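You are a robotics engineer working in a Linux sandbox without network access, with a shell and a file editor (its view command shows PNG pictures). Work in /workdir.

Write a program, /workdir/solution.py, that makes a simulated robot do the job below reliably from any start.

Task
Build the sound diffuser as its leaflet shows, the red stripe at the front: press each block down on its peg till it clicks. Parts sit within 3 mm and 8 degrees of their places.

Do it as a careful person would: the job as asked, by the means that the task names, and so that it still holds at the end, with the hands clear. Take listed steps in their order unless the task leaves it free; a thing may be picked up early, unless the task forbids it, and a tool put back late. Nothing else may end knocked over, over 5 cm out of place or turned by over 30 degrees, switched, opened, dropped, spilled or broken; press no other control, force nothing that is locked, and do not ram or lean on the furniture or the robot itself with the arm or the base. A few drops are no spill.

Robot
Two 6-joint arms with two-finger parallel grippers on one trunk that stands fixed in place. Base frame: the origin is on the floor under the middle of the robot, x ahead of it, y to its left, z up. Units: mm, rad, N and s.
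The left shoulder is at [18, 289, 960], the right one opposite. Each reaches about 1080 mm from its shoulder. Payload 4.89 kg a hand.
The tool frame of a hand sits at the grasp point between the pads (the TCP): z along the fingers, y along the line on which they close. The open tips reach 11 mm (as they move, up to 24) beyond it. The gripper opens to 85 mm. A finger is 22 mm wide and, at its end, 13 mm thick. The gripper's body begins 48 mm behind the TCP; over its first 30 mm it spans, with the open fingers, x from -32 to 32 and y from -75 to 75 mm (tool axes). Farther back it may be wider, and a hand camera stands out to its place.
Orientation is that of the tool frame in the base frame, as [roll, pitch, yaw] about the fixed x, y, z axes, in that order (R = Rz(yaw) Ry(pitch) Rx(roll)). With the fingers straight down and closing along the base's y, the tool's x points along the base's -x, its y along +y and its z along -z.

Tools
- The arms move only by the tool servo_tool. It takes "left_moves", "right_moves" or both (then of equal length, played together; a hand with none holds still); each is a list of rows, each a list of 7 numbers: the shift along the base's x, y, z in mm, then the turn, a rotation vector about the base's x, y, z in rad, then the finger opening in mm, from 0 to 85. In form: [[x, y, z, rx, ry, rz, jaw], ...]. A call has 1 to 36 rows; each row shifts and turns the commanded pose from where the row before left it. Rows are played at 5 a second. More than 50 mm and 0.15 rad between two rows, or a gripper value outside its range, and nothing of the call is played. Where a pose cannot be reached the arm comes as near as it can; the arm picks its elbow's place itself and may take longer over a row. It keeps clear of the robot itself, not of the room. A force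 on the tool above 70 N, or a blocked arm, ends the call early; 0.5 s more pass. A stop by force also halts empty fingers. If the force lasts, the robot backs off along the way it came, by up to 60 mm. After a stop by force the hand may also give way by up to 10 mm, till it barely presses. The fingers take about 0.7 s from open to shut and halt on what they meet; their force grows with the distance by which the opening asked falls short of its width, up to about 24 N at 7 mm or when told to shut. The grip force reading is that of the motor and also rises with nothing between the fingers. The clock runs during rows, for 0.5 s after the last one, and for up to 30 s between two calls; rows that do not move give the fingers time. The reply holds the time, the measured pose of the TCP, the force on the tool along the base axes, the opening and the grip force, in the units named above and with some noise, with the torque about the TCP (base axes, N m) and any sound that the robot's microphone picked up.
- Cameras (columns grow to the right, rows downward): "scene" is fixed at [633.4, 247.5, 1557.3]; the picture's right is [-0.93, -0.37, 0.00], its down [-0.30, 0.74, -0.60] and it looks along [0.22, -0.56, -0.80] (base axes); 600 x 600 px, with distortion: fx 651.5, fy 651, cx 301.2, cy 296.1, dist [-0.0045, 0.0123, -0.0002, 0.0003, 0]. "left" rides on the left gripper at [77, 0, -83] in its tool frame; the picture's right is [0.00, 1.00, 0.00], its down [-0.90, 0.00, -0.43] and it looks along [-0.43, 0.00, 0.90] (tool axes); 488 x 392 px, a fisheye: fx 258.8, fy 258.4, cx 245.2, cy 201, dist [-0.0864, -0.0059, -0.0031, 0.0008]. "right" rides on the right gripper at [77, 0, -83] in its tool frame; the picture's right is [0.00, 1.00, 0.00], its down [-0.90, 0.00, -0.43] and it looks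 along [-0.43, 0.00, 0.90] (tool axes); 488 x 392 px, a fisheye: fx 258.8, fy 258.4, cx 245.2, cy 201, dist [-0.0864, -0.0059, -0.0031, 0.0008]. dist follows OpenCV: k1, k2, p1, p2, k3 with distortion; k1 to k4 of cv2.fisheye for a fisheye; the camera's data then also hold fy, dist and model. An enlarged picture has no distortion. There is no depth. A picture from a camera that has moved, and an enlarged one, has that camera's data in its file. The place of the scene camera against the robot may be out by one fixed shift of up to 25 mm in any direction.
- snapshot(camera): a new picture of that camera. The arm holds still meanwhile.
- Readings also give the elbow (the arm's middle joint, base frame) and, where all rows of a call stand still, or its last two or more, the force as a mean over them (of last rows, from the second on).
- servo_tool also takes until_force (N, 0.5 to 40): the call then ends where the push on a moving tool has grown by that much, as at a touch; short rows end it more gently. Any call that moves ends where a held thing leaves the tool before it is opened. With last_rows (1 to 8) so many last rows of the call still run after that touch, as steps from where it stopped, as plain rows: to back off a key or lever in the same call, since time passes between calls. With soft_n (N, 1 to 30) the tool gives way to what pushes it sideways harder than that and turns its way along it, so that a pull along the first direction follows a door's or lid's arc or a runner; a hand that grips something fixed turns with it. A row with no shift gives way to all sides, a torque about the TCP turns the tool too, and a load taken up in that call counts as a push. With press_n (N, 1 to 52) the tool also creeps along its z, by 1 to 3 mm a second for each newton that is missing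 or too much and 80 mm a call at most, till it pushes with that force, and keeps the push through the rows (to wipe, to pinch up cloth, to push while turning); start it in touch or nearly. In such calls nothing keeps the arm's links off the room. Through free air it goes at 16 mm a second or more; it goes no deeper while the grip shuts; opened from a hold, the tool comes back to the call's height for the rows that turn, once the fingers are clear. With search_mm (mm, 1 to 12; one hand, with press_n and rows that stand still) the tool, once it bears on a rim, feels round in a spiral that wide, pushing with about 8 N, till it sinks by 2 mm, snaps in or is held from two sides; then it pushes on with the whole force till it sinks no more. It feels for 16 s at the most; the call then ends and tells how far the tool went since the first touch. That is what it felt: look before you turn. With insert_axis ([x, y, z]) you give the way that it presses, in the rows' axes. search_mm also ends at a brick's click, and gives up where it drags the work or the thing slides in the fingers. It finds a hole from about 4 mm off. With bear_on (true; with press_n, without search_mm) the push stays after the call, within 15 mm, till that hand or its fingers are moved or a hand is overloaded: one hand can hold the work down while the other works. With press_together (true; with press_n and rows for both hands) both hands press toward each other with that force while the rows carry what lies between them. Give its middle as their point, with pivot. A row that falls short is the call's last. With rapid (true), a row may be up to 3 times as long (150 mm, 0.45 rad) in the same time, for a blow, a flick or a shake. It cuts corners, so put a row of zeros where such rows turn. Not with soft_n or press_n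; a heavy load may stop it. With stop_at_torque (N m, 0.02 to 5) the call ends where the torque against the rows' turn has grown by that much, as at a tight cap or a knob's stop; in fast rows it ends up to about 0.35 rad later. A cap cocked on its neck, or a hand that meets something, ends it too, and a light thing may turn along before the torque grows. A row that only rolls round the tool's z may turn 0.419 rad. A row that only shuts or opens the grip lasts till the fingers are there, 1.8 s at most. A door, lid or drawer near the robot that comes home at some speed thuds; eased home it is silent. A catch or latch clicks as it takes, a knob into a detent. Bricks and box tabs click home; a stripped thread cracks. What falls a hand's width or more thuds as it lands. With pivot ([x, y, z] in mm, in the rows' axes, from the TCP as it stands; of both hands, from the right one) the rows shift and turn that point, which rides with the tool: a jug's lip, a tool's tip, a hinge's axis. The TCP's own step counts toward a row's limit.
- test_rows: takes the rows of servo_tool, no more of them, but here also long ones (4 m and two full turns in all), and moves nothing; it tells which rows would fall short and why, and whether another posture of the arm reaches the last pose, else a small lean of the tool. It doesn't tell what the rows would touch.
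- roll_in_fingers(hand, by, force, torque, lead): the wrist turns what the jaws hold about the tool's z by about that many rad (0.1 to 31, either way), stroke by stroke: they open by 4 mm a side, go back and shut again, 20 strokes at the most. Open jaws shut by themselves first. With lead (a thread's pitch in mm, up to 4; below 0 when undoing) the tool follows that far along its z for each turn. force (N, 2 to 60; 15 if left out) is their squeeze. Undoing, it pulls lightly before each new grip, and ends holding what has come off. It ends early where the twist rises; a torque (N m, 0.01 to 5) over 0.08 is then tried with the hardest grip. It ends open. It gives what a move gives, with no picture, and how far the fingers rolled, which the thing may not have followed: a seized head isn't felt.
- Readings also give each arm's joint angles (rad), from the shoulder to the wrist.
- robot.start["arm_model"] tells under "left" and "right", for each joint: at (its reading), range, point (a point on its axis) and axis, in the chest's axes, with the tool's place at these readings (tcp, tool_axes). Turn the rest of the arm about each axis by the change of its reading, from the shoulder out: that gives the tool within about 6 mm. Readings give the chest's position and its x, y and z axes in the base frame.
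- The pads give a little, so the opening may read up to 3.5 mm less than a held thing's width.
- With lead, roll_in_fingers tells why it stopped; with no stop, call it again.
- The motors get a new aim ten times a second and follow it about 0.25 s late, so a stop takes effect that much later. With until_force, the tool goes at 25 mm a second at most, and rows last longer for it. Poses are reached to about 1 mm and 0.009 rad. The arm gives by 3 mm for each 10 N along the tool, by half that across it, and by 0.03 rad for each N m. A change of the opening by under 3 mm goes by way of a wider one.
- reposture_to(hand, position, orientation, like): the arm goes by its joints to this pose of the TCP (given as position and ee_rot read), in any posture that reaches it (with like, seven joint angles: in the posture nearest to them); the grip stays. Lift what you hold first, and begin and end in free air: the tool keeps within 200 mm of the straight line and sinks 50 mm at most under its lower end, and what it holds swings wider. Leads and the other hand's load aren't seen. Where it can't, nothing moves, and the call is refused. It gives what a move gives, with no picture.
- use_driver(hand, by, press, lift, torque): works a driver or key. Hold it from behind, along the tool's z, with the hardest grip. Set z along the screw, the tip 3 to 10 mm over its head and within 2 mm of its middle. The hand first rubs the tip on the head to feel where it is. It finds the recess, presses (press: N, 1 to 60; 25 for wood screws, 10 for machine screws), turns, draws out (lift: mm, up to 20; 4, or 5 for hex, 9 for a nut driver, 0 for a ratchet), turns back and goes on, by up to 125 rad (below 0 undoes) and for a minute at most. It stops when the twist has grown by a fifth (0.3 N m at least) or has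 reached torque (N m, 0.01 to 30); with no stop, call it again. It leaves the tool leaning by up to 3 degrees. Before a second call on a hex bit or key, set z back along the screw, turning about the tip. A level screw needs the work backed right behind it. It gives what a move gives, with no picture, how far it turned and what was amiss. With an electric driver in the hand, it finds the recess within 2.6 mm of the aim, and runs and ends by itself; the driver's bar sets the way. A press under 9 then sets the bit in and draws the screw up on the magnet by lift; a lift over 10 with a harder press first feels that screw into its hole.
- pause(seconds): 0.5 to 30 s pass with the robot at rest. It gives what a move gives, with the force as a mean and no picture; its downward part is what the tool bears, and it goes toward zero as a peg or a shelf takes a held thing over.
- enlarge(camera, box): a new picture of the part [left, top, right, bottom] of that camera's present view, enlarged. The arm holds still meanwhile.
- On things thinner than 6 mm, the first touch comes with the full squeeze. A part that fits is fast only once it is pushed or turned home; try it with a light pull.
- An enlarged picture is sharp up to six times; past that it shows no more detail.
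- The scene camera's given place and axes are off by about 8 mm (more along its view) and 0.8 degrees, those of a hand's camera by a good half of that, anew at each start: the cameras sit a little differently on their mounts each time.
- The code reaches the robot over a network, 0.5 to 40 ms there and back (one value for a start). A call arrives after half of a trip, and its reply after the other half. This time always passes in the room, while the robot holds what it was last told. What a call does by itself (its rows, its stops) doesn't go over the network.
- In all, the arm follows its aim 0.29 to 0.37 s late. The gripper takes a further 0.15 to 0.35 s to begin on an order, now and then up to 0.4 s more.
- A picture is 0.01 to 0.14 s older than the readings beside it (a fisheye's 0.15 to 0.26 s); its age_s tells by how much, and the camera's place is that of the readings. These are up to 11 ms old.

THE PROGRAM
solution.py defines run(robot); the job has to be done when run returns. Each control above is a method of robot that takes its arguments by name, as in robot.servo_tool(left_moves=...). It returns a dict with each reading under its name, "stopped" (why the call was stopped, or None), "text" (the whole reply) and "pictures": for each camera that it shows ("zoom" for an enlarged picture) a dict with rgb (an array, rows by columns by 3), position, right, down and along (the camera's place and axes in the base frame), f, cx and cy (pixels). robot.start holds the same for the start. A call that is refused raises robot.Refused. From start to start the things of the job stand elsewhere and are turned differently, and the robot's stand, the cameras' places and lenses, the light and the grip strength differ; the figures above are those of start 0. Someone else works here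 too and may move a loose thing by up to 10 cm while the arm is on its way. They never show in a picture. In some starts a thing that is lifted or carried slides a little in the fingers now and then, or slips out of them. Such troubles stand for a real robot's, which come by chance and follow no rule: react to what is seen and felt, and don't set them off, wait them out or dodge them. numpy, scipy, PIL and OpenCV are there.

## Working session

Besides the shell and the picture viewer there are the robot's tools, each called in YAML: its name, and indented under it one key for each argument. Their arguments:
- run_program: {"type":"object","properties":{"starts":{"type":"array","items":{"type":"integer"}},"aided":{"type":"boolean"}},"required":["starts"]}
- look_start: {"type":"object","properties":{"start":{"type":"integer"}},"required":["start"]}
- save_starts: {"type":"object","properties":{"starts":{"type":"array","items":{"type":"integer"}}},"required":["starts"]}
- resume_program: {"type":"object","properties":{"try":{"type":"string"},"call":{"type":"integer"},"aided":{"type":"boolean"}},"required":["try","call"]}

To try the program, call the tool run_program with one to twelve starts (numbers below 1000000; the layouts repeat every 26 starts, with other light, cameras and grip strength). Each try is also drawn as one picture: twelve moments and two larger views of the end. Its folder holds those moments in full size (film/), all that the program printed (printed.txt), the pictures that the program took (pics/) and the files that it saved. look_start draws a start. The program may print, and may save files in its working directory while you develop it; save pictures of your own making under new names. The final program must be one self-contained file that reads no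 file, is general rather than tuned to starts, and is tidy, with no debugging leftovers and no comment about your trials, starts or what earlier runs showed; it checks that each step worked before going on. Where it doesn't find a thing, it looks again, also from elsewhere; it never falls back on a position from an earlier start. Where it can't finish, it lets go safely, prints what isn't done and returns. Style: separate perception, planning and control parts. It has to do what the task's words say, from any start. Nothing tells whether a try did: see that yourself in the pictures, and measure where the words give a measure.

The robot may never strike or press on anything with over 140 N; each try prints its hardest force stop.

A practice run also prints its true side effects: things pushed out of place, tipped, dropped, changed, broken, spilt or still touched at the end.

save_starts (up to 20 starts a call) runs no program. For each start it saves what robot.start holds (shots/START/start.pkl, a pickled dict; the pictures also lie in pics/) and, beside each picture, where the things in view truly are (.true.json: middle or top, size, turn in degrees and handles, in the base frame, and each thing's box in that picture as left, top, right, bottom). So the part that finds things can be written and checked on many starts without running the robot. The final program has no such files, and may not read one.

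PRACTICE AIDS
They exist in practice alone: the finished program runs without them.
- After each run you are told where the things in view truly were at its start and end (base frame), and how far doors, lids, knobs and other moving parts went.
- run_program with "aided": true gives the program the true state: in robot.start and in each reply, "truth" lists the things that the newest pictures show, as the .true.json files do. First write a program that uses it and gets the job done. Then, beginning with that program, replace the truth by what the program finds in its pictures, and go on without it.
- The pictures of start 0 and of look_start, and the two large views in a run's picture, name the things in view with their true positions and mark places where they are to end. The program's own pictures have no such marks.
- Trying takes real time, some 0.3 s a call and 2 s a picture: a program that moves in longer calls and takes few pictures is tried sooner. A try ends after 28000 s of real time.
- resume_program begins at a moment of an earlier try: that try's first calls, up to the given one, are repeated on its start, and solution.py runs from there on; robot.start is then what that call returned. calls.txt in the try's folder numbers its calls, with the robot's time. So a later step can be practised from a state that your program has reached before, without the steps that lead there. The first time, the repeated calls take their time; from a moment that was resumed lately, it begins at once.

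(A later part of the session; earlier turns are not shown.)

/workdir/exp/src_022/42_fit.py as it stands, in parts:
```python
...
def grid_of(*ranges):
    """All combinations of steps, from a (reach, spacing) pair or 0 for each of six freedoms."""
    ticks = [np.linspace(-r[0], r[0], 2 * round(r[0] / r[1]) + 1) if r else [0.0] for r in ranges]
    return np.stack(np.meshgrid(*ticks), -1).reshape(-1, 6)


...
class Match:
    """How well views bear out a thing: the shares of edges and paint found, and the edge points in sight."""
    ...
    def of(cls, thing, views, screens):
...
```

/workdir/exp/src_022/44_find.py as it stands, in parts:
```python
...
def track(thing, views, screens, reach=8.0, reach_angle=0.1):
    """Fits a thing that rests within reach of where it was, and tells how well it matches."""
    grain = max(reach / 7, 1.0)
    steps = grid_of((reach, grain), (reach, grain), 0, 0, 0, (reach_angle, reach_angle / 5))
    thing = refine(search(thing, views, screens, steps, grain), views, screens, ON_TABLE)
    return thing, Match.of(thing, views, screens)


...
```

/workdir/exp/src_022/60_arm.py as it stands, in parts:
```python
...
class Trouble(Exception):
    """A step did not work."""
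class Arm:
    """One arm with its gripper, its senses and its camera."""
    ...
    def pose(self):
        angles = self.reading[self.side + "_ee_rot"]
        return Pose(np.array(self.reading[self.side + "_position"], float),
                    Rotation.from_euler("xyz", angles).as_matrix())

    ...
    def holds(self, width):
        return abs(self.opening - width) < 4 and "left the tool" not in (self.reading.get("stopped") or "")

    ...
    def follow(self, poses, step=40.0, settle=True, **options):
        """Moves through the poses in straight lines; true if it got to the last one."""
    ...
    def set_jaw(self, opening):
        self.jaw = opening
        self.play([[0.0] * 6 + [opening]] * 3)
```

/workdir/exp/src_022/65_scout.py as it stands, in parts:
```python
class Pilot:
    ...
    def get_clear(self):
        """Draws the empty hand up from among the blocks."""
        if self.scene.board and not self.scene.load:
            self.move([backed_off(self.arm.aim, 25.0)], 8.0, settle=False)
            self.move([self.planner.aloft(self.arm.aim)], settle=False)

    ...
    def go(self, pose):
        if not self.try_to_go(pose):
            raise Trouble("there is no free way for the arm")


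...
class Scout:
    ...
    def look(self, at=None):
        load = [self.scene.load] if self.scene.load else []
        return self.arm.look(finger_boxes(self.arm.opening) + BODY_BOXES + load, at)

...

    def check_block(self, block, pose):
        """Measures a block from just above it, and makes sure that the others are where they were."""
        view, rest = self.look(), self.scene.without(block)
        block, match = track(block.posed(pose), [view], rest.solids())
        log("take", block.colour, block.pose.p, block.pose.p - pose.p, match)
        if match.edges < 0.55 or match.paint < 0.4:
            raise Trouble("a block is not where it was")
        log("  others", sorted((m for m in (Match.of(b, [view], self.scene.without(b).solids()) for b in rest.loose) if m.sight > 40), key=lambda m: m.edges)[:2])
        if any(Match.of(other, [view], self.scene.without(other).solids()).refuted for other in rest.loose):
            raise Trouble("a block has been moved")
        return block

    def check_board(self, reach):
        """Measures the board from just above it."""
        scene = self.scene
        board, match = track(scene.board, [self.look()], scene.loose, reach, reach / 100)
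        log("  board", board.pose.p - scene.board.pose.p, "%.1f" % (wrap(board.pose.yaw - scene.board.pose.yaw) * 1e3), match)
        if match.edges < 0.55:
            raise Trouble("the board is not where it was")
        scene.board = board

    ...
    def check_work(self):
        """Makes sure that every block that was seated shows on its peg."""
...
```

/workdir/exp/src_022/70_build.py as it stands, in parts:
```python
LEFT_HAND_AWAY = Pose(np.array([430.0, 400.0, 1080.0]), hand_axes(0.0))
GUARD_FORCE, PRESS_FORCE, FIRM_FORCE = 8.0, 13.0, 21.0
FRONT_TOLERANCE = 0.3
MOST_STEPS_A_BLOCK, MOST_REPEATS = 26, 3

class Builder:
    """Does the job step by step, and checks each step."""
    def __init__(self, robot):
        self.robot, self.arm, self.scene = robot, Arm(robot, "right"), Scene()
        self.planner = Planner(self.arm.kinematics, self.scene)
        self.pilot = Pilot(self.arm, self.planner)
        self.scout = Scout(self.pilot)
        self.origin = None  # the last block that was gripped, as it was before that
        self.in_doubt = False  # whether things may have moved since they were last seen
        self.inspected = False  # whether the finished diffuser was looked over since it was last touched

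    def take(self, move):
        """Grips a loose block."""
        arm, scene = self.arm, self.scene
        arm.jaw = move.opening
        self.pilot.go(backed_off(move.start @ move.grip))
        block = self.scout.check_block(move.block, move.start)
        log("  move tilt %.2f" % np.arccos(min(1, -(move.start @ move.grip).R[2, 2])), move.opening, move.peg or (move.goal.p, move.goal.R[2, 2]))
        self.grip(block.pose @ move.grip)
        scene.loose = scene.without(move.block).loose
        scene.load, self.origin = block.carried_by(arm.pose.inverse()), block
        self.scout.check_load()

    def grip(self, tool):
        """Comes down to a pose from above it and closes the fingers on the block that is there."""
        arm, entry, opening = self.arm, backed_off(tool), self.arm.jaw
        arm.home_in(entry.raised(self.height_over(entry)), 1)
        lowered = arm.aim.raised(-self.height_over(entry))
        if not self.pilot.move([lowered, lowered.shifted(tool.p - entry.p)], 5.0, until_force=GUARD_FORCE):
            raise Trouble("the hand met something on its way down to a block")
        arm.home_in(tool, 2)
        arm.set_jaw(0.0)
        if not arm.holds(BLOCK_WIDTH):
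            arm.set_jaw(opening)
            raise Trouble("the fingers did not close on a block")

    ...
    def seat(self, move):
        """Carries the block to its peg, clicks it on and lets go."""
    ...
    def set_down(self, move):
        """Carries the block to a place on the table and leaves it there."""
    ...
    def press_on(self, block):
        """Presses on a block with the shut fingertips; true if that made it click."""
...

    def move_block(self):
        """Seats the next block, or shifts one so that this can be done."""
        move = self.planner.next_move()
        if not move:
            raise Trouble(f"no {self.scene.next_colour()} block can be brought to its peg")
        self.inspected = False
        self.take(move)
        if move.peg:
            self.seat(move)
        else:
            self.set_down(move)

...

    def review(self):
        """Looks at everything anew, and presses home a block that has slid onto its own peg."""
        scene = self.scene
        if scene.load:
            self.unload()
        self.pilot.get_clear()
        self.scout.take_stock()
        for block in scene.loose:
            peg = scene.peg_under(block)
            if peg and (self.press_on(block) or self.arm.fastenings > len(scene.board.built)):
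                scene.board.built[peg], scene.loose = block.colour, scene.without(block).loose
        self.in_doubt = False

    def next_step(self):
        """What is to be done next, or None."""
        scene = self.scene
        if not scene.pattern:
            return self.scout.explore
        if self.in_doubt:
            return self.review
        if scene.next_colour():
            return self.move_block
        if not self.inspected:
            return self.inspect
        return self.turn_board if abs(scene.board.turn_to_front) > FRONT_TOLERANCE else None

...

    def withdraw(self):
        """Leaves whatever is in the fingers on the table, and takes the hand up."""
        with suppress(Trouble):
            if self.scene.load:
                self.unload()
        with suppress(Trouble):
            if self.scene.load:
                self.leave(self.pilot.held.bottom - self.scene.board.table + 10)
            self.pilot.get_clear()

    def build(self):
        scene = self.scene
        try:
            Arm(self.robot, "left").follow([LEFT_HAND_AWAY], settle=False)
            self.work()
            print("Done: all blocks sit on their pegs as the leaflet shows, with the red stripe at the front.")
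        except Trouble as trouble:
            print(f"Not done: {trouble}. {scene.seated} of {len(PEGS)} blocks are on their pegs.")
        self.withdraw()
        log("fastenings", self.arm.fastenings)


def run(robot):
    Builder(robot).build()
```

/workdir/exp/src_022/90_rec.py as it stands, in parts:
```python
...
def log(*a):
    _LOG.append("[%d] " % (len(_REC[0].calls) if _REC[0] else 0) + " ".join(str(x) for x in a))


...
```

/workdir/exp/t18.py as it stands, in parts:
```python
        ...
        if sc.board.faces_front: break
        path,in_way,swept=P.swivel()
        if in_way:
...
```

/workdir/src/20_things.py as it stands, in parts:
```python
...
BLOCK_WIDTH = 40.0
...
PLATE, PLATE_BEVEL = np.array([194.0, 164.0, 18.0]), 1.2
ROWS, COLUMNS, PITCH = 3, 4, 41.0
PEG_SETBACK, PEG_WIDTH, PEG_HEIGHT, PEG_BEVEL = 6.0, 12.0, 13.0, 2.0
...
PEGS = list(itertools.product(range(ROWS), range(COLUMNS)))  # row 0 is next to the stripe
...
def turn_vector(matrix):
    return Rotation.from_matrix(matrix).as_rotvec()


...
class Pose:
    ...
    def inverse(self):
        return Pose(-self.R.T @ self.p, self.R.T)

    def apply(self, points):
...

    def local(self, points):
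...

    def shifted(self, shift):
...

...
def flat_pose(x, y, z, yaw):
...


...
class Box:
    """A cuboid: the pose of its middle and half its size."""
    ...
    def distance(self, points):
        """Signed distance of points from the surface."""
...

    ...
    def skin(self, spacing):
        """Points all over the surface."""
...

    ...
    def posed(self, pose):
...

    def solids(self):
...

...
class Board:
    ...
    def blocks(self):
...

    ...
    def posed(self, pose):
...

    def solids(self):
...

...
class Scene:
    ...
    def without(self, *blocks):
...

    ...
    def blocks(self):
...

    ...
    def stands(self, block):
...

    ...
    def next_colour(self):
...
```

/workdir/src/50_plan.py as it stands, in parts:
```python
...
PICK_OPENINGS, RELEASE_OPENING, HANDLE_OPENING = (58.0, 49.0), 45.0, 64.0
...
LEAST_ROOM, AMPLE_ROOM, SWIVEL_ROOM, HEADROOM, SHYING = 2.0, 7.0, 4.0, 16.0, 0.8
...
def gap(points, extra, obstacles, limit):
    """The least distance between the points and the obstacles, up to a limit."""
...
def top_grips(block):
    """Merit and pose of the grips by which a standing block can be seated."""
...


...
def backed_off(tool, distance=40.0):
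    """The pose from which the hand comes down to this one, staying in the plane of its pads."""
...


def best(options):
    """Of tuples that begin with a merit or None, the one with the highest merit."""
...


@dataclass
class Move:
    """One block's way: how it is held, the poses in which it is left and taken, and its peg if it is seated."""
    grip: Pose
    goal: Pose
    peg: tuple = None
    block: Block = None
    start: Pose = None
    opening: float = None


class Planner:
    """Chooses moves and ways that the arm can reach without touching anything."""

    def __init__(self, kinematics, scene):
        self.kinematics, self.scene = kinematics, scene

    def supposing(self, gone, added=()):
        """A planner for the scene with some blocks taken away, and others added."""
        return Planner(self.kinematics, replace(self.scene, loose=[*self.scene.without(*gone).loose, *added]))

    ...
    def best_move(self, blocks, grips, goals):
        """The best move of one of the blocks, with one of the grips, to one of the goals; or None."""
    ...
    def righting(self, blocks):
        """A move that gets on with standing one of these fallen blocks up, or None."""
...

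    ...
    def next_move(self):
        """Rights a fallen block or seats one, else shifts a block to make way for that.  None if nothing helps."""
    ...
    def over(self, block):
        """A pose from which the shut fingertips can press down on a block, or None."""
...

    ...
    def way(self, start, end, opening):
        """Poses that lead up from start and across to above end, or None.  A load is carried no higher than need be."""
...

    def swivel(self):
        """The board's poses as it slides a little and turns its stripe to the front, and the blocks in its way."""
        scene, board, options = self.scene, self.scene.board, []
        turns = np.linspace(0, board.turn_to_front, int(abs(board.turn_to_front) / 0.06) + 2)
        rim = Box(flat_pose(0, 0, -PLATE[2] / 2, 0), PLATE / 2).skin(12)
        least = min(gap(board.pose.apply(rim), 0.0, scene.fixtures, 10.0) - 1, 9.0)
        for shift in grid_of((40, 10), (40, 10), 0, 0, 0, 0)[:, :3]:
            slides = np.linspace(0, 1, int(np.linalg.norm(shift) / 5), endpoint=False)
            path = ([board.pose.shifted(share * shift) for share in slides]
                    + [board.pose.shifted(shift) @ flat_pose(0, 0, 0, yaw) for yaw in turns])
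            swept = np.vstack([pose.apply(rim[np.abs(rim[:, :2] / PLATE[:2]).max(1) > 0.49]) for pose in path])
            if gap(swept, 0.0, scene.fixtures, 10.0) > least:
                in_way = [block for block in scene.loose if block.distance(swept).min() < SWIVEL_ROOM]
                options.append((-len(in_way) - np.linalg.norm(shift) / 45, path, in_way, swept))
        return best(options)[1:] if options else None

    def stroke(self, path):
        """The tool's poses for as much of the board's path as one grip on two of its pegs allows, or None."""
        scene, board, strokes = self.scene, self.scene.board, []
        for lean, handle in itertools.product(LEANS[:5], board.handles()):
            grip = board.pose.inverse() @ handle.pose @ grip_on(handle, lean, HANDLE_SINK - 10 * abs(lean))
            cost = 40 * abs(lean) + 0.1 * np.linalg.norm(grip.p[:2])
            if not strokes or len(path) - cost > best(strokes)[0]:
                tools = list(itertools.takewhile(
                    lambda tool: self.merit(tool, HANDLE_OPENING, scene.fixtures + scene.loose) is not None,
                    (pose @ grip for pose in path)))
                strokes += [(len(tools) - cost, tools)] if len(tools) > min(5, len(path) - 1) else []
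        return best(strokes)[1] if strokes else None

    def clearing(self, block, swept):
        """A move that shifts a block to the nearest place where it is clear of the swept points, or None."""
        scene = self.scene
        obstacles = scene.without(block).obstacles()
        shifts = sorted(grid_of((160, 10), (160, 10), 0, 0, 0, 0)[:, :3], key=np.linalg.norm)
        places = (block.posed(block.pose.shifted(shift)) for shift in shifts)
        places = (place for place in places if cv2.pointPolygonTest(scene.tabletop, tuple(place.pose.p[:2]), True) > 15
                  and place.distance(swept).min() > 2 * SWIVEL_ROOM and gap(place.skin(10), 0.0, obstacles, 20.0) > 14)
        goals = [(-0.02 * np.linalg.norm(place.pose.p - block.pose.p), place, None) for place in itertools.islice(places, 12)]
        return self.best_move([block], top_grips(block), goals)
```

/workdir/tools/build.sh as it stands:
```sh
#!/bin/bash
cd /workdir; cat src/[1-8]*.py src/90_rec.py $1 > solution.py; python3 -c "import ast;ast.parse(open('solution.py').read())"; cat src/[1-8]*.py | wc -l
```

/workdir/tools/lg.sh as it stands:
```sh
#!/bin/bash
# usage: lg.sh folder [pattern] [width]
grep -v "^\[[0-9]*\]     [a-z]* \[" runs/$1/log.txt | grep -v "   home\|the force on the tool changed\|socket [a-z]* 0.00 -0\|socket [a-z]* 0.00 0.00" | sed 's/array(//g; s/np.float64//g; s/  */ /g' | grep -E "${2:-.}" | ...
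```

```bash
cd /workdir; python3 - <<'E'
def sub(f,a,b):
    s=open(f).read(); assert s.count(a)==1,(f,a,s.count(a)); open(f,'w').write(s.replace(a,b))
f='src/50_plan.py'
s=open(f).read()
i=s.index('    def swivel(self):'); j=s.index('    def stroke(self, path):'); k=s.index('    def clearing(self')
s=s[:i]+'''    def swivel(self):
        """The best way for the board to slide a little and turn its stripe to the front, or None."""
        scene, board, options = self.scene, self.scene.board, []
        turns = np.linspace(0, board.turn_to_front, int(abs(board.turn_to_front) / 0.06) + 2)
        rim = Box(flat_pose(0, 0, -PLATE[2] / 2, 0), PLATE / 2).skin(12)
        rim = rim[np.abs(rim[:, :2] / PLATE[:2]).max(1) > 0.49]
        least = gap(board.pose.apply(rim), 0.0, scene.fixtures, 10.0) - 1
        for shift in grid_of((40, 10), (40, 10), 0, 0, 0, 0)[:, :3]:
            slides = np.linspace(0, 1, int(np.linalg.norm(shift) / 5), endpoint=False)
            path = ([board.pose.shifted(share * shift) for share in slides]
                    + [board.pose.shifted(shift) @ flat_pose(0, 0, 0, yaw) for yaw in turns])
            swept = np.vstack([pose.apply(rim) for pose in path])
            if gap(swept, 0.0, scene.fixtures, 10.0) > least:
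                in_way = [block for block in scene.loose if block.distance(swept).min() < SWIVEL_ROOM]
                options.append((-len(in_way) - np.linalg.norm(shift) / 45, Swivel(path, swept, in_way)))
        return best(options)[1] if options else None

'''+s[j:k]+'''    def clearing(self, block, swept):
        """A move that shifts a block out of the board's way, or gets on with standing it up; or None."""
        scene, obstacles = self.scene, self.scene.without(block).obstacles()
        if not scene.stands(block):
            return self.righting([block])

        def free(place):
            return (cv2.pointPolygonTest(scene.tabletop, tuple(place.pose.p[:2]), True) > 15
                    and place.distance(swept).min() > 2 * SWIVEL_ROOM and gap(place.skin(10), 0.0, obstacles, 20.0) > 14)

        shifts = sorted(grid_of((160, 10), (160, 10), 0, 0, 0, 0)[:, :3], key=np.linalg.norm)
        places = itertools.islice(filter(free, (block.posed(block.pose.shifted(shift)) for shift in shifts)), 12)
        goals = [(-0.02 * np.linalg.norm(place.pose.p - block.pose.p), place, None) for place in places]
        return self.best_move([block], top_grips(block), goals)

'''
s=s.replace('''class Planner:
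''','''@dataclass
class Swivel:
    """The board's way round: its poses, the points that its rim passes and the blocks that stand there."""
    path: list
    swept: np.ndarray
    in_way: list


class Planner:
''')
open(f,'w').write(s)

f='src/70_build.py'
sub(f,'FRONT_TOLERANCE = 0.3\n','')
sub(f,'''        self.inspected = False  # whether the finished diffuser was looked over since it was last touched
''','''        self.finished = False
''')
sub(f,'self.grip(block.pose @ move.grip)','self.grip(block.pose @ move.grip, BLOCK_WIDTH)')
sub(f,'''    def grip(self, tool):
        """Comes down to a pose from above it and closes the fingers on the block that is there."""''','''    def grip(self, tool, width):
        """Comes down to a pose from above it and closes the fingers on what is there."""''')
sub(f,'''on its way down to a block")''','''on its way down")''')
sub(f,'''        if not arm.holds(BLOCK_WIDTH):
            arm.set_jaw(opening)
            raise Trouble("the fingers did not close on a block")''','''        if not arm.holds(width):
            arm.set_jaw(opening)
            raise Trouble("the fingers did not close on what they were to grip")''')
s=open(f).read()
i=s.index('    def move_block(self):'); j=s.index('    def review(self):'); k=s.index('    def next_step(self):'); l=s.index('    def withdraw(self):'); m=s.index('    def build(self):')
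s=s[:i]+'''    def make(self, move):
        self.take(move)
        if move.peg:
            self.seat(move)
        else:
            self.set_down(move)

    def turn_board(self):
        """Slides the empty board round by two of its pegs, or first shifts a block that is in its way."""
        planner, swivel = self.planner, self.planner.swivel()
        moves = (planner.clearing(block, swivel.swept) for block in swivel.in_way) if swivel else []
        move, tools = next(filter(None, moves), None), swivel and not swivel.in_way and planner.stroke(swivel.path)
        if move:
            self.make(move)
        elif tools:
            self.slide_board(tools)
        else:
            raise Trouble("there is no room to turn the board")

    def slide_board(self, tools):
        """Grips two pegs in the first of these poses, and takes the board along through the others."""
        arm, scene, planned = self.arm, self.scene, self.scene.board.pose
        arm.jaw = HANDLE_OPENING
        self.pilot.go(backed_off(tools[0]))
        self.scout.check_board(8.0)
        self.scout.check_others(self.scout.look())
        tools = [scene.board.pose @ planned.inverse() @ tool for tool in tools]
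        self.grip(tools[0], PITCH + PEG_WIDTH)
        start, offset = arm.pose, tools[0].inverse() @ arm.aim
        log("turn", len(tools), "tilt %.2f" % np.arccos(min(1, -start.R[2, 2])), scene.board.pose.local(start.p), "%.0f" % np.degrees(scene.board.turn_to_front), arm.force, arm.opening)
        free = self.pilot.move([tool @ offset for tool in tools[1:]], until_force=GUARD_FORCE)
        log("  turned", free, arm.force, arm.reading["right_ft_torque"], arm.pose.p - tools[-1].p, turn_vector(arm.pose.R @ tools[-1].R.T) * 1e3, arm.opening)
        moved = arm.pose @ start.inverse() @ scene.board.pose
        scene.board = scene.board.posed(flat_pose(*moved.p[:2], planned.p[2], moved.yaw))
        arm.set_jaw(HANDLE_OPENING)
        self.pilot.get_clear()
        if not free:
            raise Trouble("the board met something as it was turned")
        self.scout.check_board(8.0)

    def add_block(self):
        """Seats the next block, or shifts one so that this can be done.  After the last, looks the work over."""
        colour = self.scene.next_colour()
        if not colour:
            return self.inspect()
        move = self.planner.next_move()
        if not move:
            raise Trouble(f"no {colour} block can be brought to its peg")
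        self.make(move)

    def inspect(self):
        """Makes sure that every block sits on its peg and is fast there."""
        self.scout.check_work()
        for block in reversed(self.scene.board.blocks()):
            if self.arm.fastenings < len(PEGS):
                self.press_on(block)
        if self.arm.fastenings < len(PEGS):
            raise Trouble("a block has popped loose on its peg")
        self.finished = True

'''+s[j:k]+'''    def pursue(self, step, reached):
        """Repeats a step till a goal is reached, looking again after each trouble, for as long as that gets it on."""
        steps, troubles, record = 0, [], 0
        while self.in_doubt or not reached():
            try:
                self.review() if self.in_doubt else step()
            except Trouble as trouble:
                log("TROUBLE", trouble)
                self.in_doubt = bool(self.scene.pattern)
                troubles.append(str(trouble))
                if troubles.count(str(trouble)) == MOST_REPEATS:
                    raise
                print(f"Looking again: {trouble}.")
            steps += 1
            if self.scene.seated > record:
                steps, troubles, record = 0, [], self.scene.seated
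            elif steps > MOST_STEPS_A_BLOCK:
                raise Trouble("the work is getting nowhere")

'''+s[l:m]+'''    def build(self):
        scene = self.scene
        try:
            Arm(self.robot, "left").follow([LEFT_HAND_AWAY], settle=False)
            self.pursue(self.scout.explore, lambda: scene.pattern)
            with suppress(Trouble):
                self.pursue(self.turn_board, lambda: scene.board.faces_front)
            self.pursue(self.add_block, lambda: self.finished)
            if not scene.board.faces_front:
                raise Trouble("the red stripe does not face the robot")
            print("Done: all blocks sit on their pegs as the leaflet shows, with the red stripe at the front.")
        except Trouble as trouble:
            print(f"Not done: {trouble}. {scene.seated} of {len(PEGS)} blocks are on their pegs.")
        self.withdraw()
        log("fastenings", self.arm.fastenings)


def run(robot):
    Builder(robot).build()
'''
open(f,'w').write(s)
f='src/65_scout.py'
s=open(f).read()
i=s.index('    def check_block(self'); j=s.index('    def check_board(self')
s=s[:i]+'''    def check_block(self, block, pose):
        """Measures a block from just above it."""
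        view = self.look()
        found, match = track(block.posed(pose), [view], self.scene.without(block).solids())
        log("take", block.colour, found.pose.p, found.pose.p - pose.p, match)
        if match.edges < 0.55 or match.paint < 0.4:
            raise Trouble("a block is not where it was")
        self.check_others(view, block)
        return found

    def check_others(self, view, *known):
        """Makes sure that the other loose blocks in a view are where they were."""
        scene = self.scene
        log("  others", sorted((m for m in (Match.of(b, [view], self.scene.without(b).solids()) for b in scene.without(*known).loose) if m.sight > 40), key=lambda m: m.edges)[:2])
        if any(Match.of(block, [view], scene.without(block).solids()).refuted for block in scene.without(*known).loose):
            raise Trouble("a block has been moved")

'''+s[j:]
open(f,'w').write(s)
E
sed -i 's/path,in_way,swept=P.swivel()/sw=P.swivel(); path,in_way,swept=sw.path,sw.in_way,sw.swept/' exp/t18.py; tools/build.sh; python3 exp/t18.py 5 16 24
cat > exp/x7.py <<'E'
def experiment(robot):
    b=Builder(robot); scene=b.scene
    Arm(robot, "left").follow([LEFT_HAND_AWAY], settle=False)
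    b.pursue(b.scout.explore, lambda: scene.pattern)
    b.pursue(b.turn_board, lambda: scene.board.faces_front)
    log('end',scene.board.pose.p,np.degrees(scene.board.pose.yaw))
E
tools/build.sh exp/x7.py
```

```text
1964
5 [ 949. -262.] ['teal [-20.   0.]', '162(tilt 0.00 off 67)', '14(tilt 0.00 off 25)'] left 0 shift [-20.  10.] 6s 022025024244
16 [ 830. -198.] ['-15(tilt 0.00 off 6)'] left 0 shift [0. 0.] 1s 000000004024
24 [ 931. -257.] ['152(tilt 0.00 off 6)', '17(tilt 0.00 off 6)'] left 0 shift [-10. -10.] 4s 002022024026
1964
```

run_program:
  starts: [0,5,8,14,21,24]

```text
start 0: the program ran to its end; ended at 195 s after 74 calls; force stops 0; side effects: none; picture: runs/023_start0/film.png
truly, at the start (base frame, mm): grey diffuser board middle [812.0, -240.0, 756.0], turned -163.0 degrees; cream diffuser block middle [747.0, -90.0, 755.0], turned -51.0 degrees; cream diffuser block middle [777.0, -407.0, 755.0], turned -101.0 degrees; cream diffuser block middle [733.0, -2.0, 755.0], turned -5.0 degrees; orange diffuser block middle [703.0, -415.0, 767.0], turned 136.0 degrees; orange diffuser block middle [843.0, -90.0, 767.0], turned -102.0 degrees; orange diffuser block middle [830.0, -478.0, 767.0], turned -83.0 degrees; teal diffuser block middle [854.0, -26.0, 780.0], turned -81.0 degrees; teal diffuser block middle [841.0, -385.0, 780.0], turned -84.0 degrees; teal diffuser block middle [931.0, -90.0, 780.0], turned -86.0 degrees; brown diffuser block middle [959.0, -485.0, 792.0], turned -73.0 degrees; brown diffuser block middle [934.0, -20.0, 792.0], turned -99.0 degrees; brown diffuser block middle [892.0, -450.0, 792.0], turned -83.0 degrees; address label middle [792.0, 125.0, 815.0], turned -90.0 degrees; label feeder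 middle [836.0, 125.0, 777.0], turned -90.0 degrees; teal mailer right inner wall middle [803.0, 261.0, 741.0], turned to 0.0 degrees (shut 90.0, open 0.0)
truly, at the end (base frame, mm): grey diffuser board middle [813.0, -240.0, 756.0], turned -93.0 degrees; cream diffuser block middle [747.0, -90.0, 755.0], turned -51.0 degrees; cream diffuser block middle [777.0, -407.0, 755.0], turned -101.0 degrees; cream diffuser block middle [733.0, -2.0, 755.0], turned -5.0 degrees; orange diffuser block middle [703.0, -415.0, 767.0], turned 136.0 degrees; orange diffuser block middle [843.0, -90.0, 767.0], turned -102.0 degrees; orange diffuser block middle [830.0, -478.0, 767.0], turned -83.0 degrees; teal diffuser block middle [854.0, -26.0, 780.0], turned -81.0 degrees; teal diffuser block middle [840.0, -395.0, 780.0], turned -84.0 degrees; teal diffuser block middle [931.0, -90.0, 780.0], turned -86.0 degrees; brown diffuser block middle [959.0, -485.0, 792.0], turned -73.0 degrees; brown diffuser block middle [934.0, -20.0, 792.0], turned -99.0 degrees; brown diffuser block middle [892.0, -450.0, 792.0], turned -83.0 degrees; diffuser leaflet middle [1115.0, -179.0, 873.0], turned -96.0 degrees; address label middle [792.0, 125.0, 815.0], turned -90.0 degrees; label feeder middle [836.0, 125.0, 777.0], turned -90.0 degrees
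truly, parts that move: teal mailer right inner wall turns from 90 (shut) to 0 (open) degrees: 0 at the start, 0 to 0 on the way, 0 at the end; teal mailer front wall turns from 90 (shut) to 0 (open) degrees: 0 at the start, 0 to 0 on the way, 0 at the end; teal mailer right front ear turns from 90 (shut) to 0 (open) degrees: -0 at the start, -0 to -0 on the way, -0 at the end

start 5: the program ran to its end; ended at 183 s after 61 calls; force stops 0; side effects: none; picture: runs/023_start5/film.png
truly, at the start (base frame, mm): grey diffuser board middle [949.0, -262.0, 756.0], turned 94.0 degrees; cream diffuser block middle [720.0, -160.0, 755.0], turned -78.0 degrees; cream diffuser block middle [738.0, -470.0, 755.0], turned -117.0 degrees; cream diffuser block middle [748.0, -82.0, 755.0], turned -68.0 degrees; orange diffuser block middle [719.0, -343.0, 767.0], turned -102.0 degrees; orange diffuser block middle [840.0, -93.0, 767.0], turned -42.0 degrees; orange diffuser block middle [924.0, -483.0, 767.0], turned -71.0 degrees; teal diffuser block middle [812.0, -5.0, 780.0], turned -80.0 degrees; teal diffuser block middle [808.0, -364.0, 780.0], turned -96.0 degrees; teal diffuser block middle [789.0, -227.0, 780.0], turned -98.0 degrees; brown diffuser block middle [1002.0, -484.0, 792.0], turned -68.0 degrees; brown diffuser block middle [905.0, -3.0, 792.0], turned -117.0 degrees; brown diffuser block middle [929.0, -411.0, 792.0], turned -112.0 degrees; address label middle [792.0, 125.0, 815.0], turned -90.0 degrees; label feeder middle [836.0, 125.0, 777.0], turned -90.0 degrees; teal mailer right front ear middle [719.0, 341.0, 741.0], turned to -0.0 degrees (shut 90.0, open 0.0)
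truly, at the end (base frame, mm): grey diffuser board middle [942.0, -252.0, 756.0], turned -90.0 degrees; cream diffuser block middle [720.0, -160.0, 755.0], turned -78.0 degrees; cream diffuser block middle [738.0, -470.0, 755.0], turned -117.0 degrees; cream diffuser block middle [748.0, -82.0, 755.0], turned -68.0 degrees; orange diffuser block middle [719.0, -343.0, 767.0], turned -102.0 degrees; orange diffuser block middle [840.0, -93.0, 767.0], turned -42.0 degrees; orange diffuser block middle [924.0, -483.0, 767.0], turned -71.0 degrees; teal diffuser block middle [812.0, -5.0, 780.0], turned -80.0 degrees; teal diffuser block middle [808.0, -364.0, 780.0], turned -96.0 degrees; teal diffuser block middle [789.0, -227.0, 780.0], turned -98.0 degrees; brown diffuser block middle [1002.0, -484.0, 792.0], turned -68.0 degrees; brown diffuser block middle [905.0, -3.0, 792.0], turned -117.0 degrees; brown diffuser block middle [929.0, -411.0, 792.0], turned -112.0 degrees; diffuser leaflet middle [1198.0, -186.0, 873.0], turned -96.0 degrees; label feeder middle [836.0, 125.0, 777.0], turned -90.0 degrees; address label middle [792.0, 125.0, 815.0], turned -90.0 degrees
truly, parts that move: teal mailer right front ear turns from 90 (shut) to 0 (open) degrees: -0 at the start, -0 to -0 on the way, -0 at the end; teal mailer front wall turns from 90 (shut) to 0 (open) degrees: 0 at the start, 0 to 0 on the way, 0 at the end; teal mailer right inner wall turns from 90 (shut) to 0 (open) degrees: 0 at the start, 0 to 0 on the way, 0 at the end

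start 8: the program ran to its end; ended at 163 s after 68 calls; force stops 0; side effects: none; picture: runs/023_start8/film.png
truly, at the start (base frame, mm): grey diffuser board middle [781.0, -304.0, 756.0], turned 175.0 degrees; cream diffuser block middle [698.0, -156.0, 755.0], turned -111.0 degrees; cream diffuser block middle [721.0, -488.0, 755.0], turned -92.0 degrees; cream diffuser block middle [687.0, -51.0, 755.0], turned -110.0 degrees; orange diffuser block middle [661.0, -445.0, 767.0], turned -95.0 degrees; orange diffuser block middle [774.0, -170.0, 767.0], turned -67.0 degrees; orange diffuser block middle [776.0, -546.0, 767.0], turned -85.0 degrees; teal diffuser block middle [762.0, -57.0, 780.0], turned -102.0 degrees; teal diffuser block middle [789.0, -457.0, 780.0], turned 169.0 degrees; teal diffuser block middle [891.0, -163.0, 780.0], turned 168.0 degrees; brown diffuser block middle [920.0, -509.0, 792.0], turned -77.0 degrees; brown diffuser block middle [873.0, -83.0, 792.0], turned -77.0 degrees; brown diffuser block middle [870.0, -446.0, 792.0], turned -8.0 degrees; address label middle [742.0, 75.0, 815.0], turned -90.0 degrees; label feeder middle [786.0, 75.0, 777.0], turned -90.0 degrees; teal mailer right inner wall middle [753.0, 211.0, 741.0], turned to 0.0 degrees (shut 90.0, open 0.0)
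truly, at the end (base frame, mm): grey diffuser board middle [779.0, -295.0, 756.0], turned -92.0 degrees; cream diffuser block middle [698.0, -156.0, 755.0], turned -111.0 degrees; cream diffuser block middle [721.0, -488.0, 755.0], turned -92.0 degrees; cream diffuser block middle [687.0, -51.0, 755.0], turned -110.0 degrees; orange diffuser block middle [661.0, -445.0, 767.0], turned -95.0 degrees; orange diffuser block middle [775.0, -128.0, 767.0], turned -157.0 degrees; orange diffuser block middle [776.0, -546.0, 767.0], turned -85.0 degrees; teal diffuser block middle [762.0, -57.0, 780.0], turned -102.0 degrees; teal diffuser block middle [789.0, -457.0, 780.0], turned 169.0 degrees; teal diffuser block middle [891.0, -163.0, 780.0], turned 168.0 degrees; brown diffuser block middle [920.0, -509.0, 792.0], turned -77.0 degrees; brown diffuser block middle [873.0, -83.0, 792.0], turned -77.0 degrees; brown diffuser block middle [870.0, -446.0, 792.0], turned -8.0 degrees; diffuser leaflet middle [1108.0, -179.0, 873.0], turned -107.0 degrees; address label middle [742.0, 75.0, 815.0], turned -90.0 degrees; label feeder middle [786.0, 75.0, 777.0], turned -90.0 degrees
truly, parts that move: teal mailer right inner wall turns from 90 (shut) to 0 (open) degrees: 0 at the start, 0 to 0 on the way, 0 at the end; teal mailer front wall turns from 90 (shut) to 0 (open) degrees: 0 at the start, 0 to 0 on the way, 0 at the end; teal mailer right front ear turns from 90 (shut) to 0 (open) degrees: -0 at the start, -0 to -0 on the way, -0 at the end; teal mailer left front ear turns from 90 (shut) to 0 (open) degrees: -0 at the start, -0 to -0 on the way, -0 at the end

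start 14: the program ran to its end; ended at 171 s after 65 calls; force stops 0; side effects: none; picture: runs/023_start14/film.png
truly, at the start (base frame, mm): grey diffuser board middle [822.0, -319.0, 756.0], turned 176.0 degrees; cream diffuser block middle [685.0, -189.0, 755.0], turned -80.0 degrees; cream diffuser block middle [632.0, -459.0, 755.0], turned -92.0 degrees; cream diffuser block middle [752.0, -120.0, 755.0], turned -119.0 degrees; orange diffuser block middle [730.0, -489.0, 767.0], turned -77.0 degrees; orange diffuser block middle [677.0, -310.0, 767.0], turned -76.0 degrees; orange diffuser block middle [886.0, -520.0, 767.0], turned -170.0 degrees; teal diffuser block middle [818.0, -108.0, 780.0], turned -95.0 degrees; teal diffuser block middle [808.0, -511.0, 780.0], turned -129.0 degrees; teal diffuser block middle [848.0, -191.0, 780.0], turned -81.0 degrees; brown diffuser block middle [862.0, -591.0, 792.0], turned -67.0 degrees; brown diffuser block middle [891.0, -115.0, 792.0], turned -21.0 degrees; brown diffuser block middle [911.0, -460.0, 792.0], turned -89.0 degrees; address label middle [742.0, 25.0, 815.0], turned -90.0 degrees; label feeder middle [786.0, 25.0, 777.0], turned -90.0 degrees; teal mailer right inner wall middle [753.0, 161.0, 741.0], turned to 0.0 degrees (shut 90.0, open 0.0)
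truly, at the end (base frame, mm): grey diffuser board middle [841.0, -308.0, 756.0], turned -91.0 degrees; cream diffuser block middle [685.0, -189.0, 755.0], turned -80.0 degrees; cream diffuser block middle [632.0, -459.0, 755.0], turned -92.0 degrees; cream diffuser block middle [752.0, -120.0, 755.0], turned -119.0 degrees; orange diffuser block middle [730.0, -489.0, 767.0], turned -77.0 degrees; orange diffuser block middle [677.0, -310.0, 767.0], turned -76.0 degrees; orange diffuser block middle [886.0, -520.0, 767.0], turned -170.0 degrees; teal diffuser block middle [818.0, -108.0, 780.0], turned -95.0 degrees; teal diffuser block middle [808.0, -511.0, 780.0], turned -129.0 degrees; teal diffuser block middle [689.0, -130.0, 780.0], turned -81.0 degrees; brown diffuser block middle [862.0, -591.0, 792.0], turned -67.0 degrees; brown diffuser block middle [891.0, -115.0, 792.0], turned -21.0 degrees; brown diffuser block middle [911.0, -460.0, 792.0], turned -89.0 degrees; diffuser leaflet middle [1118.0, -258.0, 873.0], turned -100.0 degrees; label feeder middle [786.0, 25.0, 777.0], turned -90.0 degrees; address label middle [742.0, 25.0, 815.0], turned -90.0 degrees
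truly, parts that move: teal mailer right inner wall turns from 90 (shut) to 0 (open) degrees: 0 at the start, 0 to 0 on the way, 0 at the end; teal mailer front wall turns from 90 (shut) to 0 (open) degrees: 0 at the start, 0 to 0 on the way, 0 at the end; teal mailer left front ear turns from 90 (shut) to 0 (open) degrees: -0 at the start, -0 to -0 on the way, -0 at the end; teal mailer right front ear turns from 90 (shut) to 0 (open) degrees: -0 at the start, -0 to -0 on the way, -0 at the end

start 21: the program ran to its end; ended at 171 s after 69 calls; force stops 0; side effects: none; picture: runs/023_start21/film.png
truly, at the start (base frame, mm): grey diffuser board middle [887.0, -349.0, 756.0], turned 89.0 degrees; cream diffuser block middle [644.0, -253.0, 755.0], turned -53.0 degrees; cream diffuser block middle [630.0, -482.0, 755.0], turned -87.0 degrees; cream diffuser block middle [694.0, -149.0, 755.0], turned -107.0 degrees; orange diffuser block middle [787.0, -511.0, 767.0], turned -118.0 degrees; orange diffuser block middle [772.0, -206.0, 767.0], turned -103.0 degrees; orange diffuser block middle [795.0, -583.0, 767.0], turned -117.0 degrees; teal diffuser block middle [815.0, -120.0, 780.0], turned 74.0 degrees; teal diffuser block middle [723.0, -374.0, 780.0], turned -126.0 degrees; teal diffuser block middle [856.0, -213.0, 780.0], turned -93.0 degrees; brown diffuser block middle [951.0, -587.0, 792.0], turned -64.0 degrees; brown diffuser block middle [924.0, -102.0, 792.0], turned -121.0 degrees; brown diffuser block middle [870.0, -539.0, 792.0], turned -99.0 degrees; address label middle [742.0, 25.0, 815.0], turned -90.0 degrees; label feeder middle [786.0, 25.0, 777.0], turned -90.0 degrees; teal mailer right inner wall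 middle [753.0, 161.0, 741.0], turned to 0.0 degrees (shut 90.0, open 0.0)
truly, at the end (base frame, mm): grey diffuser board middle [846.0, -370.0, 756.0], turned -89.0 degrees; cream diffuser block middle [644.0, -253.0, 755.0], turned -53.0 degrees; cream diffuser block middle [630.0, -482.0, 755.0], turned -87.0 degrees; cream diffuser block middle [694.0, -149.0, 755.0], turned -107.0 degrees; orange diffuser block middle [787.0, -511.0, 767.0], turned -118.0 degrees; orange diffuser block middle [772.0, -206.0, 767.0], turned -103.0 degrees; orange diffuser block middle [795.0, -583.0, 767.0], turned -117.0 degrees; teal diffuser block middle [815.0, -120.0, 780.0], turned 74.0 degrees; teal diffuser block middle [684.0, -373.0, 780.0], turned -126.0 degrees; teal diffuser block middle [856.0, -213.0, 780.0], turned -93.0 degrees; brown diffuser block middle [951.0, -587.0, 792.0], turned -64.0 degrees; brown diffuser block middle [924.0, -102.0, 792.0], turned -121.0 degrees; brown diffuser block middle [870.0, -539.0, 792.0], turned -99.0 degrees; diffuser leaflet middle [1111.0, -232.0, 873.0], turned -98.0 degrees; teal mailer front wall middle [668.0, 350.0, 741.0], turned to 0.0 degrees (shut 90.0, open 0.0); teal mailer left front ear middle [669.0, 459.0, 741.0], turned to -0.0 degrees (shut 90.0, open 0.0)
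truly, parts that move: teal mailer right inner wall turns from 90 (shut) to 0 (open) degrees: 0 at the start, 0 to 0 on the way, 0 at the end; teal mailer front wall turns from 90 (shut) to 0 (open) degrees: 0 at the start, 0 to 0 on the way, 0 at the end; teal mailer left front ear turns from 90 (shut) to 0 (open) degrees: -0 at the start, -0 to -0 on the way, -0 at the end; teal mailer right front ear turns from 90 (shut) to 0 (open) degrees: -0 at the start, -0 to -0 on the way, -0 at the end

start 24: the program ran to its end; ended at 116 s after 49 calls; force stops 0; side effects: none; picture: runs/023_start24/film.png
truly, at the start (base frame, mm): grey diffuser board middle [931.0, -257.0, 756.0], turned 101.0 degrees; cream diffuser block middle [702.0, -129.0, 755.0], turned -121.0 degrees; cream diffuser block middle [685.0, -486.0, 755.0], turned -72.0 degrees; cream diffuser block middle [777.0, -94.0, 755.0], turned -113.0 degrees; orange diffuser block middle [735.0, -394.0, 767.0], turned -71.0 degrees; orange diffuser block middle [775.0, -215.0, 767.0], turned -6.0 degrees; orange diffuser block middle [837.0, -482.0, 767.0], turned -170.0 degrees; teal diffuser block middle [911.0, 3.0, 780.0], turned -61.0 degrees; teal diffuser block middle [742.0, -322.0, 780.0], turned -20.0 degrees; teal diffuser block middle [816.0, -22.0, 780.0], turned -76.0 degrees; brown diffuser block middle [908.0, -493.0, 792.0], turned -105.0 degrees; brown diffuser block middle [1013.0, -52.0, 792.0], turned -68.0 degrees; brown diffuser block middle [899.0, -427.0, 792.0], turned -102.0 degrees; address label middle [792.0, 125.0, 815.0], turned -90.0 degrees; label feeder middle [836.0, 125.0, 777.0], turned -90.0 degrees; teal mailer right inner wall middle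 [803.0, 261.0, 741.0], turned to 0.0 degrees (shut 90.0, open 0.0)
truly, at the end (base frame, mm): grey diffuser board middle [933.0, -258.0, 756.0], turned -91.0 degrees; cream diffuser block middle [702.0, -129.0, 755.0], turned -121.0 degrees; cream diffuser block middle [685.0, -486.0, 755.0], turned -72.0 degrees; cream diffuser block middle [777.0, -94.0, 755.0], turned -113.0 degrees; orange diffuser block middle [735.0, -394.0, 767.0], turned -71.0 degrees; orange diffuser block middle [775.0, -215.0, 767.0], turned -6.0 degrees; orange diffuser block middle [837.0, -482.0, 767.0], turned -170.0 degrees; teal diffuser block middle [911.0, 3.0, 780.0], turned -61.0 degrees; teal diffuser block middle [742.0, -322.0, 780.0], turned -20.0 degrees; teal diffuser block middle [816.0, -22.0, 780.0], turned -76.0 degrees; brown diffuser block middle [908.0, -493.0, 792.0], turned -105.0 degrees; brown diffuser block middle [1013.0, -52.0, 792.0], turned -68.0 degrees; brown diffuser block middle [899.0, -427.0, 792.0], turned -102.0 degrees; diffuser leaflet middle [1184.0, -246.0, 873.0], turned -97.0 degrees; label feeder middle [836.0, 125.0, 777.0], turned -90.0 degrees; address label middle [792.0, 125.0, 815.0], turned -90.0 degrees
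truly, parts that move: teal mailer right inner wall turns from 90 (shut) to 0 (open) degrees: 0 at the start, 0 to 0 on the way, 0 at the end; teal mailer front wall turns from 90 (shut) to 0 (open) degrees: 0 at the start, 0 to 0 on the way, 0 at the end
```

```bash
cd /workdir; for s in 0 5 8 14 21 24; do echo == $s; tools/lg.sh 023_start$s "turn|board|found|take|left|end|TROUBLE|stock|stopped" 170; done
```

```text
== 0
[21] board ([ 812.21, -240.48, 758.44]), (-162.98764602560362), [ 76.79, -5.51, -78.53]), M(0.84 0.95 1714))
[27] stock 12 0 [ 812.33 -240.55 758.44] []
[27] found 12 [834.3 125.77 777.94] [1005.77 -294.79 740.44] True
[29] take teal [ 841.65 -384.95 780.44] [ 0.46 -0.28 0. ] M(1.00 1.00 112)
[39] left [ 841. -394.9 821.4] [-0.4 0.1 0.2]
[61] stock 12 0 [ 812.41 -240.5 758.44] []
[63] board [-0.34 -0.49 0. ] 1.5 M(0.88 0.91 377)
[69] turn 23 tilt 0.00 [-0.07 7.04 22.26] 73 [-0.4 -0.07 0.5 ] 52.7
[70] turned True [-0.02 -0.11 -0.05] [-0.02, -0.01, 0.02] [ 2.73 0.38 -0.37] [-0.41 0. -3.04] 53.2
[74] board [-0.24 0.15 0. ] -57.0 M(0.89 0.90 383)
[74] end [ 813.52 -240.44 758.44] -93.33275081688475
== 5
[21] board ([ 948.49, -262.23, 756.68]), (94.33645259781586), [ 81.06, 4.51, -85.54]), M(0.85 0.96 1764))
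[33] stock 12 0 [ 948.73 -262.34 756.68] []
[33] found 12 [834.77 125.84 776.18] [1088.2 -300.72 738.68] True
[35] board [-0.22 0.63 0. ] 2.7 M(0.93 0.94 380)
[41] turn 38 tilt 0.00 [41.68 46.8 21.82] 176 [-0.44 -0.54 0.59] 52.9
[43] turned True [ 0.74 -0.48 0.63] [-0.2, 0.21, -0.12] [-4.69 -1.39 -0.41] [-0.22 0.34 -3.25] 52.9
[47] board [-1.37 0.51 0. ] -13.8 M(0.89 0.89 382)
[50] board [ 0.65 -0.76 0. ] 3.5 M(0.85 0.95 405)
[56] turn 18 tilt 0.01 [ 19.65 -13.86 22.72] 58 [-0.91 0.33 0.67] 52.7
[57] turned True [-0.9 -0.07 0.42] [-0.2, -0.08, -0.08] [-1.78 1.18 0.39] [-2.01 1.59 -0.3 ] 52.7
[61] board [0.12 0.64 0. ] -5.2 M(0.87 0.95 399)
[61] end [ 941.65 -252.2 756.68] -90.23147614236294
== 8
[21] board ([ 780.77, -304.48, 758.08]), (174.88124058986793), [ 74.7 , 0.28, -83.27]), M(0.87 0.97 1738))
[27] stock 12 0 [ 780.92 -304.51 758.08] []
[27] found 12 [785.13 76.09 777.58] [ 977.82 -269.3 740.08] True
[29] take orange [ 774.02 -169.29 767.58] [-0.34 -0.12 0. ] M(1.00 1.00 94)
[39] left [ 774.4 -127. 796.5] [ 0.3 -1.2 1.3]
[55] stock 12 0 [ 780.83 -304.58 758.08] []
[57] board [ 0.05 -0.14 0. ] -0.4 M(0.88 0.93 372)
[63] turn 31 tilt 0.01 [ 0.12 6.21 22.72] 95 [-0.38 -0.19 0.5 ] 52.9
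[64] turned True [0.37 0.48 0.13] [-0.06, -0.02, -0.01] [-1.08 -0.67 -0.61] [ 4.59 -0.01 -5.16] 52.9
[68] board [-0.21 -0.44 0. ] -40.4 M(0.91 0.93 373)
[68] end [ 779.33 -295.72 758.08] -92.44452191865031
== 14
[21] board ([ 822.01, -319.4 , 758.41]), (175.73191819522714), [ 74.55, 5.95, -81.88]), M(0.86 0.96 1710))
[21] stock 12 0 [ 822.09 -319.46 758.41] []
[21] found 12 [785.48 25.4 777.91] [1000.82 -365.8 740.41] True
[23] take teal [ 848.89 -190.52 780.41] [0.35 0. 0. ] M(1.00 1.00 112)
[30] left [ 689.9 -130.6 822. ] [-0.1 0.8 0.3]
[52] stock 12 0 [ 822.03 -319.58 758.41] []
[54] board [ 0.25 -0.31 0. ] 0.8 M(0.89 0.93 373)
[60] turn 33 tilt 0.00 [-0.18 6.41 22.09] 94 [-0.32 0.17 0.66] 52.5
[61] turned True [-0.33 0.07 0.09] [-0.04, -0.05, -0.03] [ 0.12 1.17 -0.74] [ 1.59 -5. -2.41] 53.4
[65] board [-1.24 0.73 0. ] -30.4 M(0.84 0.96 375)
[65] end [ 840.82 -308.07 758.41] -91.4040290192505
== 21
[21] board ([ 886.89, -348.6 , 756.85]), (88.99832699382488), [ 76.43, -0.05, -76.83]), M(0.88 0.94 1746))
[27] stock 12 0 [ 887. -348.76 756.85] []
[27] found 12 [785.81 26.41 776.35] [ 997.12 -343.06 738.85] True
[29] take teal [ 723.4 -374.42 778.85] [-0.14 -0.57 0. ] M(1.00 1.00 112)
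[39] left [ 684.4 -373.1 819.9] [-0.7 0.1 -0.3]
[55] stock 12 0 [ 887.29 -348.84 756.85] []
[57] board [-0.87 0.14 0. ] -1.0 M(0.85 0.89 402)
[63] turn 62 tilt 0.00 [ 20.07 -14.92 22.15] -179 [-0.38 0.02 0.61] 52.8
[65] turned True [-0.12 0.51 0.66] [-0.01, -0.16, 0.18] [ 0.82 -1.06 -0.68] [-4. 0.58 8.25] 52.8
[69] board [-0.71 0.01 0. ] 17.5 M(0.85 0.93 405)
[69] end [ 846.76 -370.09 756.85] -88.68445619130635
== 24
[21] board ([ 930.71, -257.06, 757.19]), (100.69898612524862), [ 78.82, -4.06, -86.55]), M(0.87 0.95 1758))
[21] stock 12 0 [ 930.7 -257.17 757.19] []
[21] found 12 [834.24 126.15 776.69] [1071.16 -357.83 739.19] True
[23] board [0.11 0.14 0. ] 0.1 M(0.92 0.92 426)
[29] turn 46 tilt 0.00 [40.19 5.75 21.71] 169 [-0.38 0.33 0.16] 52.9
[31] turned True [ 0.44 -0.18 -0.19] [-0.05, 0.02, -0.02] [2.29 0.2 0.28] [-0.94 2.38 0.4 ] 53.0
[35] board [-0.52 0.11 0. ] -15.6 M(0.87 0.84 426)
[38] board [0.92 0.25 0. ] 4.4 M(0.89 0.87 419)
[44] turn 7 tilt 0.00 [-20.86 -14.91 21.51] 18 [-0.2 0.12 0.47] 52.6
[45] turned True [-0.14 -0.09 -0.22] [0.06, 0.08, 0.03] [ 0.51 0.46 -0.12] [ 2. -0.4 -6.22] 52.6
[49] board [-1.02 -0.91 0. ] -17.1 M(0.88 0.95 416)
[49] end [ 933.35 -258.12 757.19] -90.92830037310723
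```

```bash
cd /workdir; python3 - <<'E'
f='src/70_build.py'; s=open(f).read()
a='''            raise Trouble("the board met something as it was turned")
        self.scout.check_board(8.0)'''
assert a in s; open(f,'w').write(s.replace(a,a.replace('8.0','12.0')))
E
tools/build.sh; for s in 0 22 24; do echo == $s; tools/lg.sh 022_start$s "TROUBLE a block sl|stock|close|tilt.*\(\[|heard th" 190 | head -14; done
```

```text
1964
== 0
[27] close cream [ 776.83 -406.81 755.47] 1.00 3 M(0.94 0.90 266)
[27] stock 12 0 [ 812.04 -240.63 758.47] []
[83] TROUBLE a block slipped out of the fingers
[97] stock 10 2 [ 812.63 -239.81 758.47] []
[276] heard thud
[276] TROUBLE a block slipped out of the fingers
[289] stock 3 9 [ 812.76 -240.19 758.47] []
[297] TROUBLE a block slipped out of the fingers
[316] stock 3 9 [ 812.86 -240.33 758.47] [('brown', [ 950.76, -371.75, 760.47]), [0.32, 0.95, 0. ]))]
[318] move tilt 0.00 58.0 ([ 780. , -462. , 760.47]), (2.220446049250313e-16))
[349] stock 3 9 [ 812.92 -240.1 758.47] [('brown', [ 782.17, -462.78, 760.47]), [-1. , 0.06, 0. ]))]
[351] move tilt 0.59 58.0 ([ 780. , -462. , 792.97]), (1.0))
[377] stock 3 9 [ 812.85 -240.26 758.47] []
[527] stock 0 12 [ 813.26 -238.01 758.47] []
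== 22
[27] close cream [648.93 46.48 755.75] 1.00 3 M(0.80 1.00 276)
[33] close cream [668.22 -55.86 755.68] 1.00 3 M(0.76 1.00 255)
[39] close brown [ 904.7 -449.53 793.18] 1.00 3 M(0.83 0.79 466)
[39] stock 12 0 [ 740.19 -196.4 758.68] []
[170] heard thud
[170] TROUBLE a block slipped out of the fingers
[183] stock 7 5 [ 740.36 -196.28 758.68] []
[429] stock 0 12 [ 741.97 -196.02 758.68] []
[480] stock 0 12 [ 741.99 -195.95 758.68] []
== 24
[21] stock 12 0 [ 930.65 -257.18 757.95] []
[176] TROUBLE a block slipped out of the fingers
[195] close teal [861.29 15.59 759.95] 0.00 3 M(0.95 0.93 371)
[201] stock 6 6 [ 929.4 -257.52 757.95] [('teal', [861.29, 15.59, 759.95]), [-0.18, 0.98, -0. ]))]
[253] move tilt 0.39 58.0 ([ 732. , -270. , 759.95]), (2.220446049250313e-16))
[285] stock 4 8 [ 929.39 -257.27 757.95] [('teal', [ 732.89, -271.42, 759.95]), [-0.98, -0.22, 0. ]))]
[287] move tilt 0.59 58.0 ([ 684. , -486. , 779.95]), (1.0))
[313] stock 4 8 [ 929.23 -257.36 757.95] []
[490] stock 0 12 [ 933.19 -257.96 757.95] []
[541] stock 0 12 [ 933.12 -257.85 757.95] []
```

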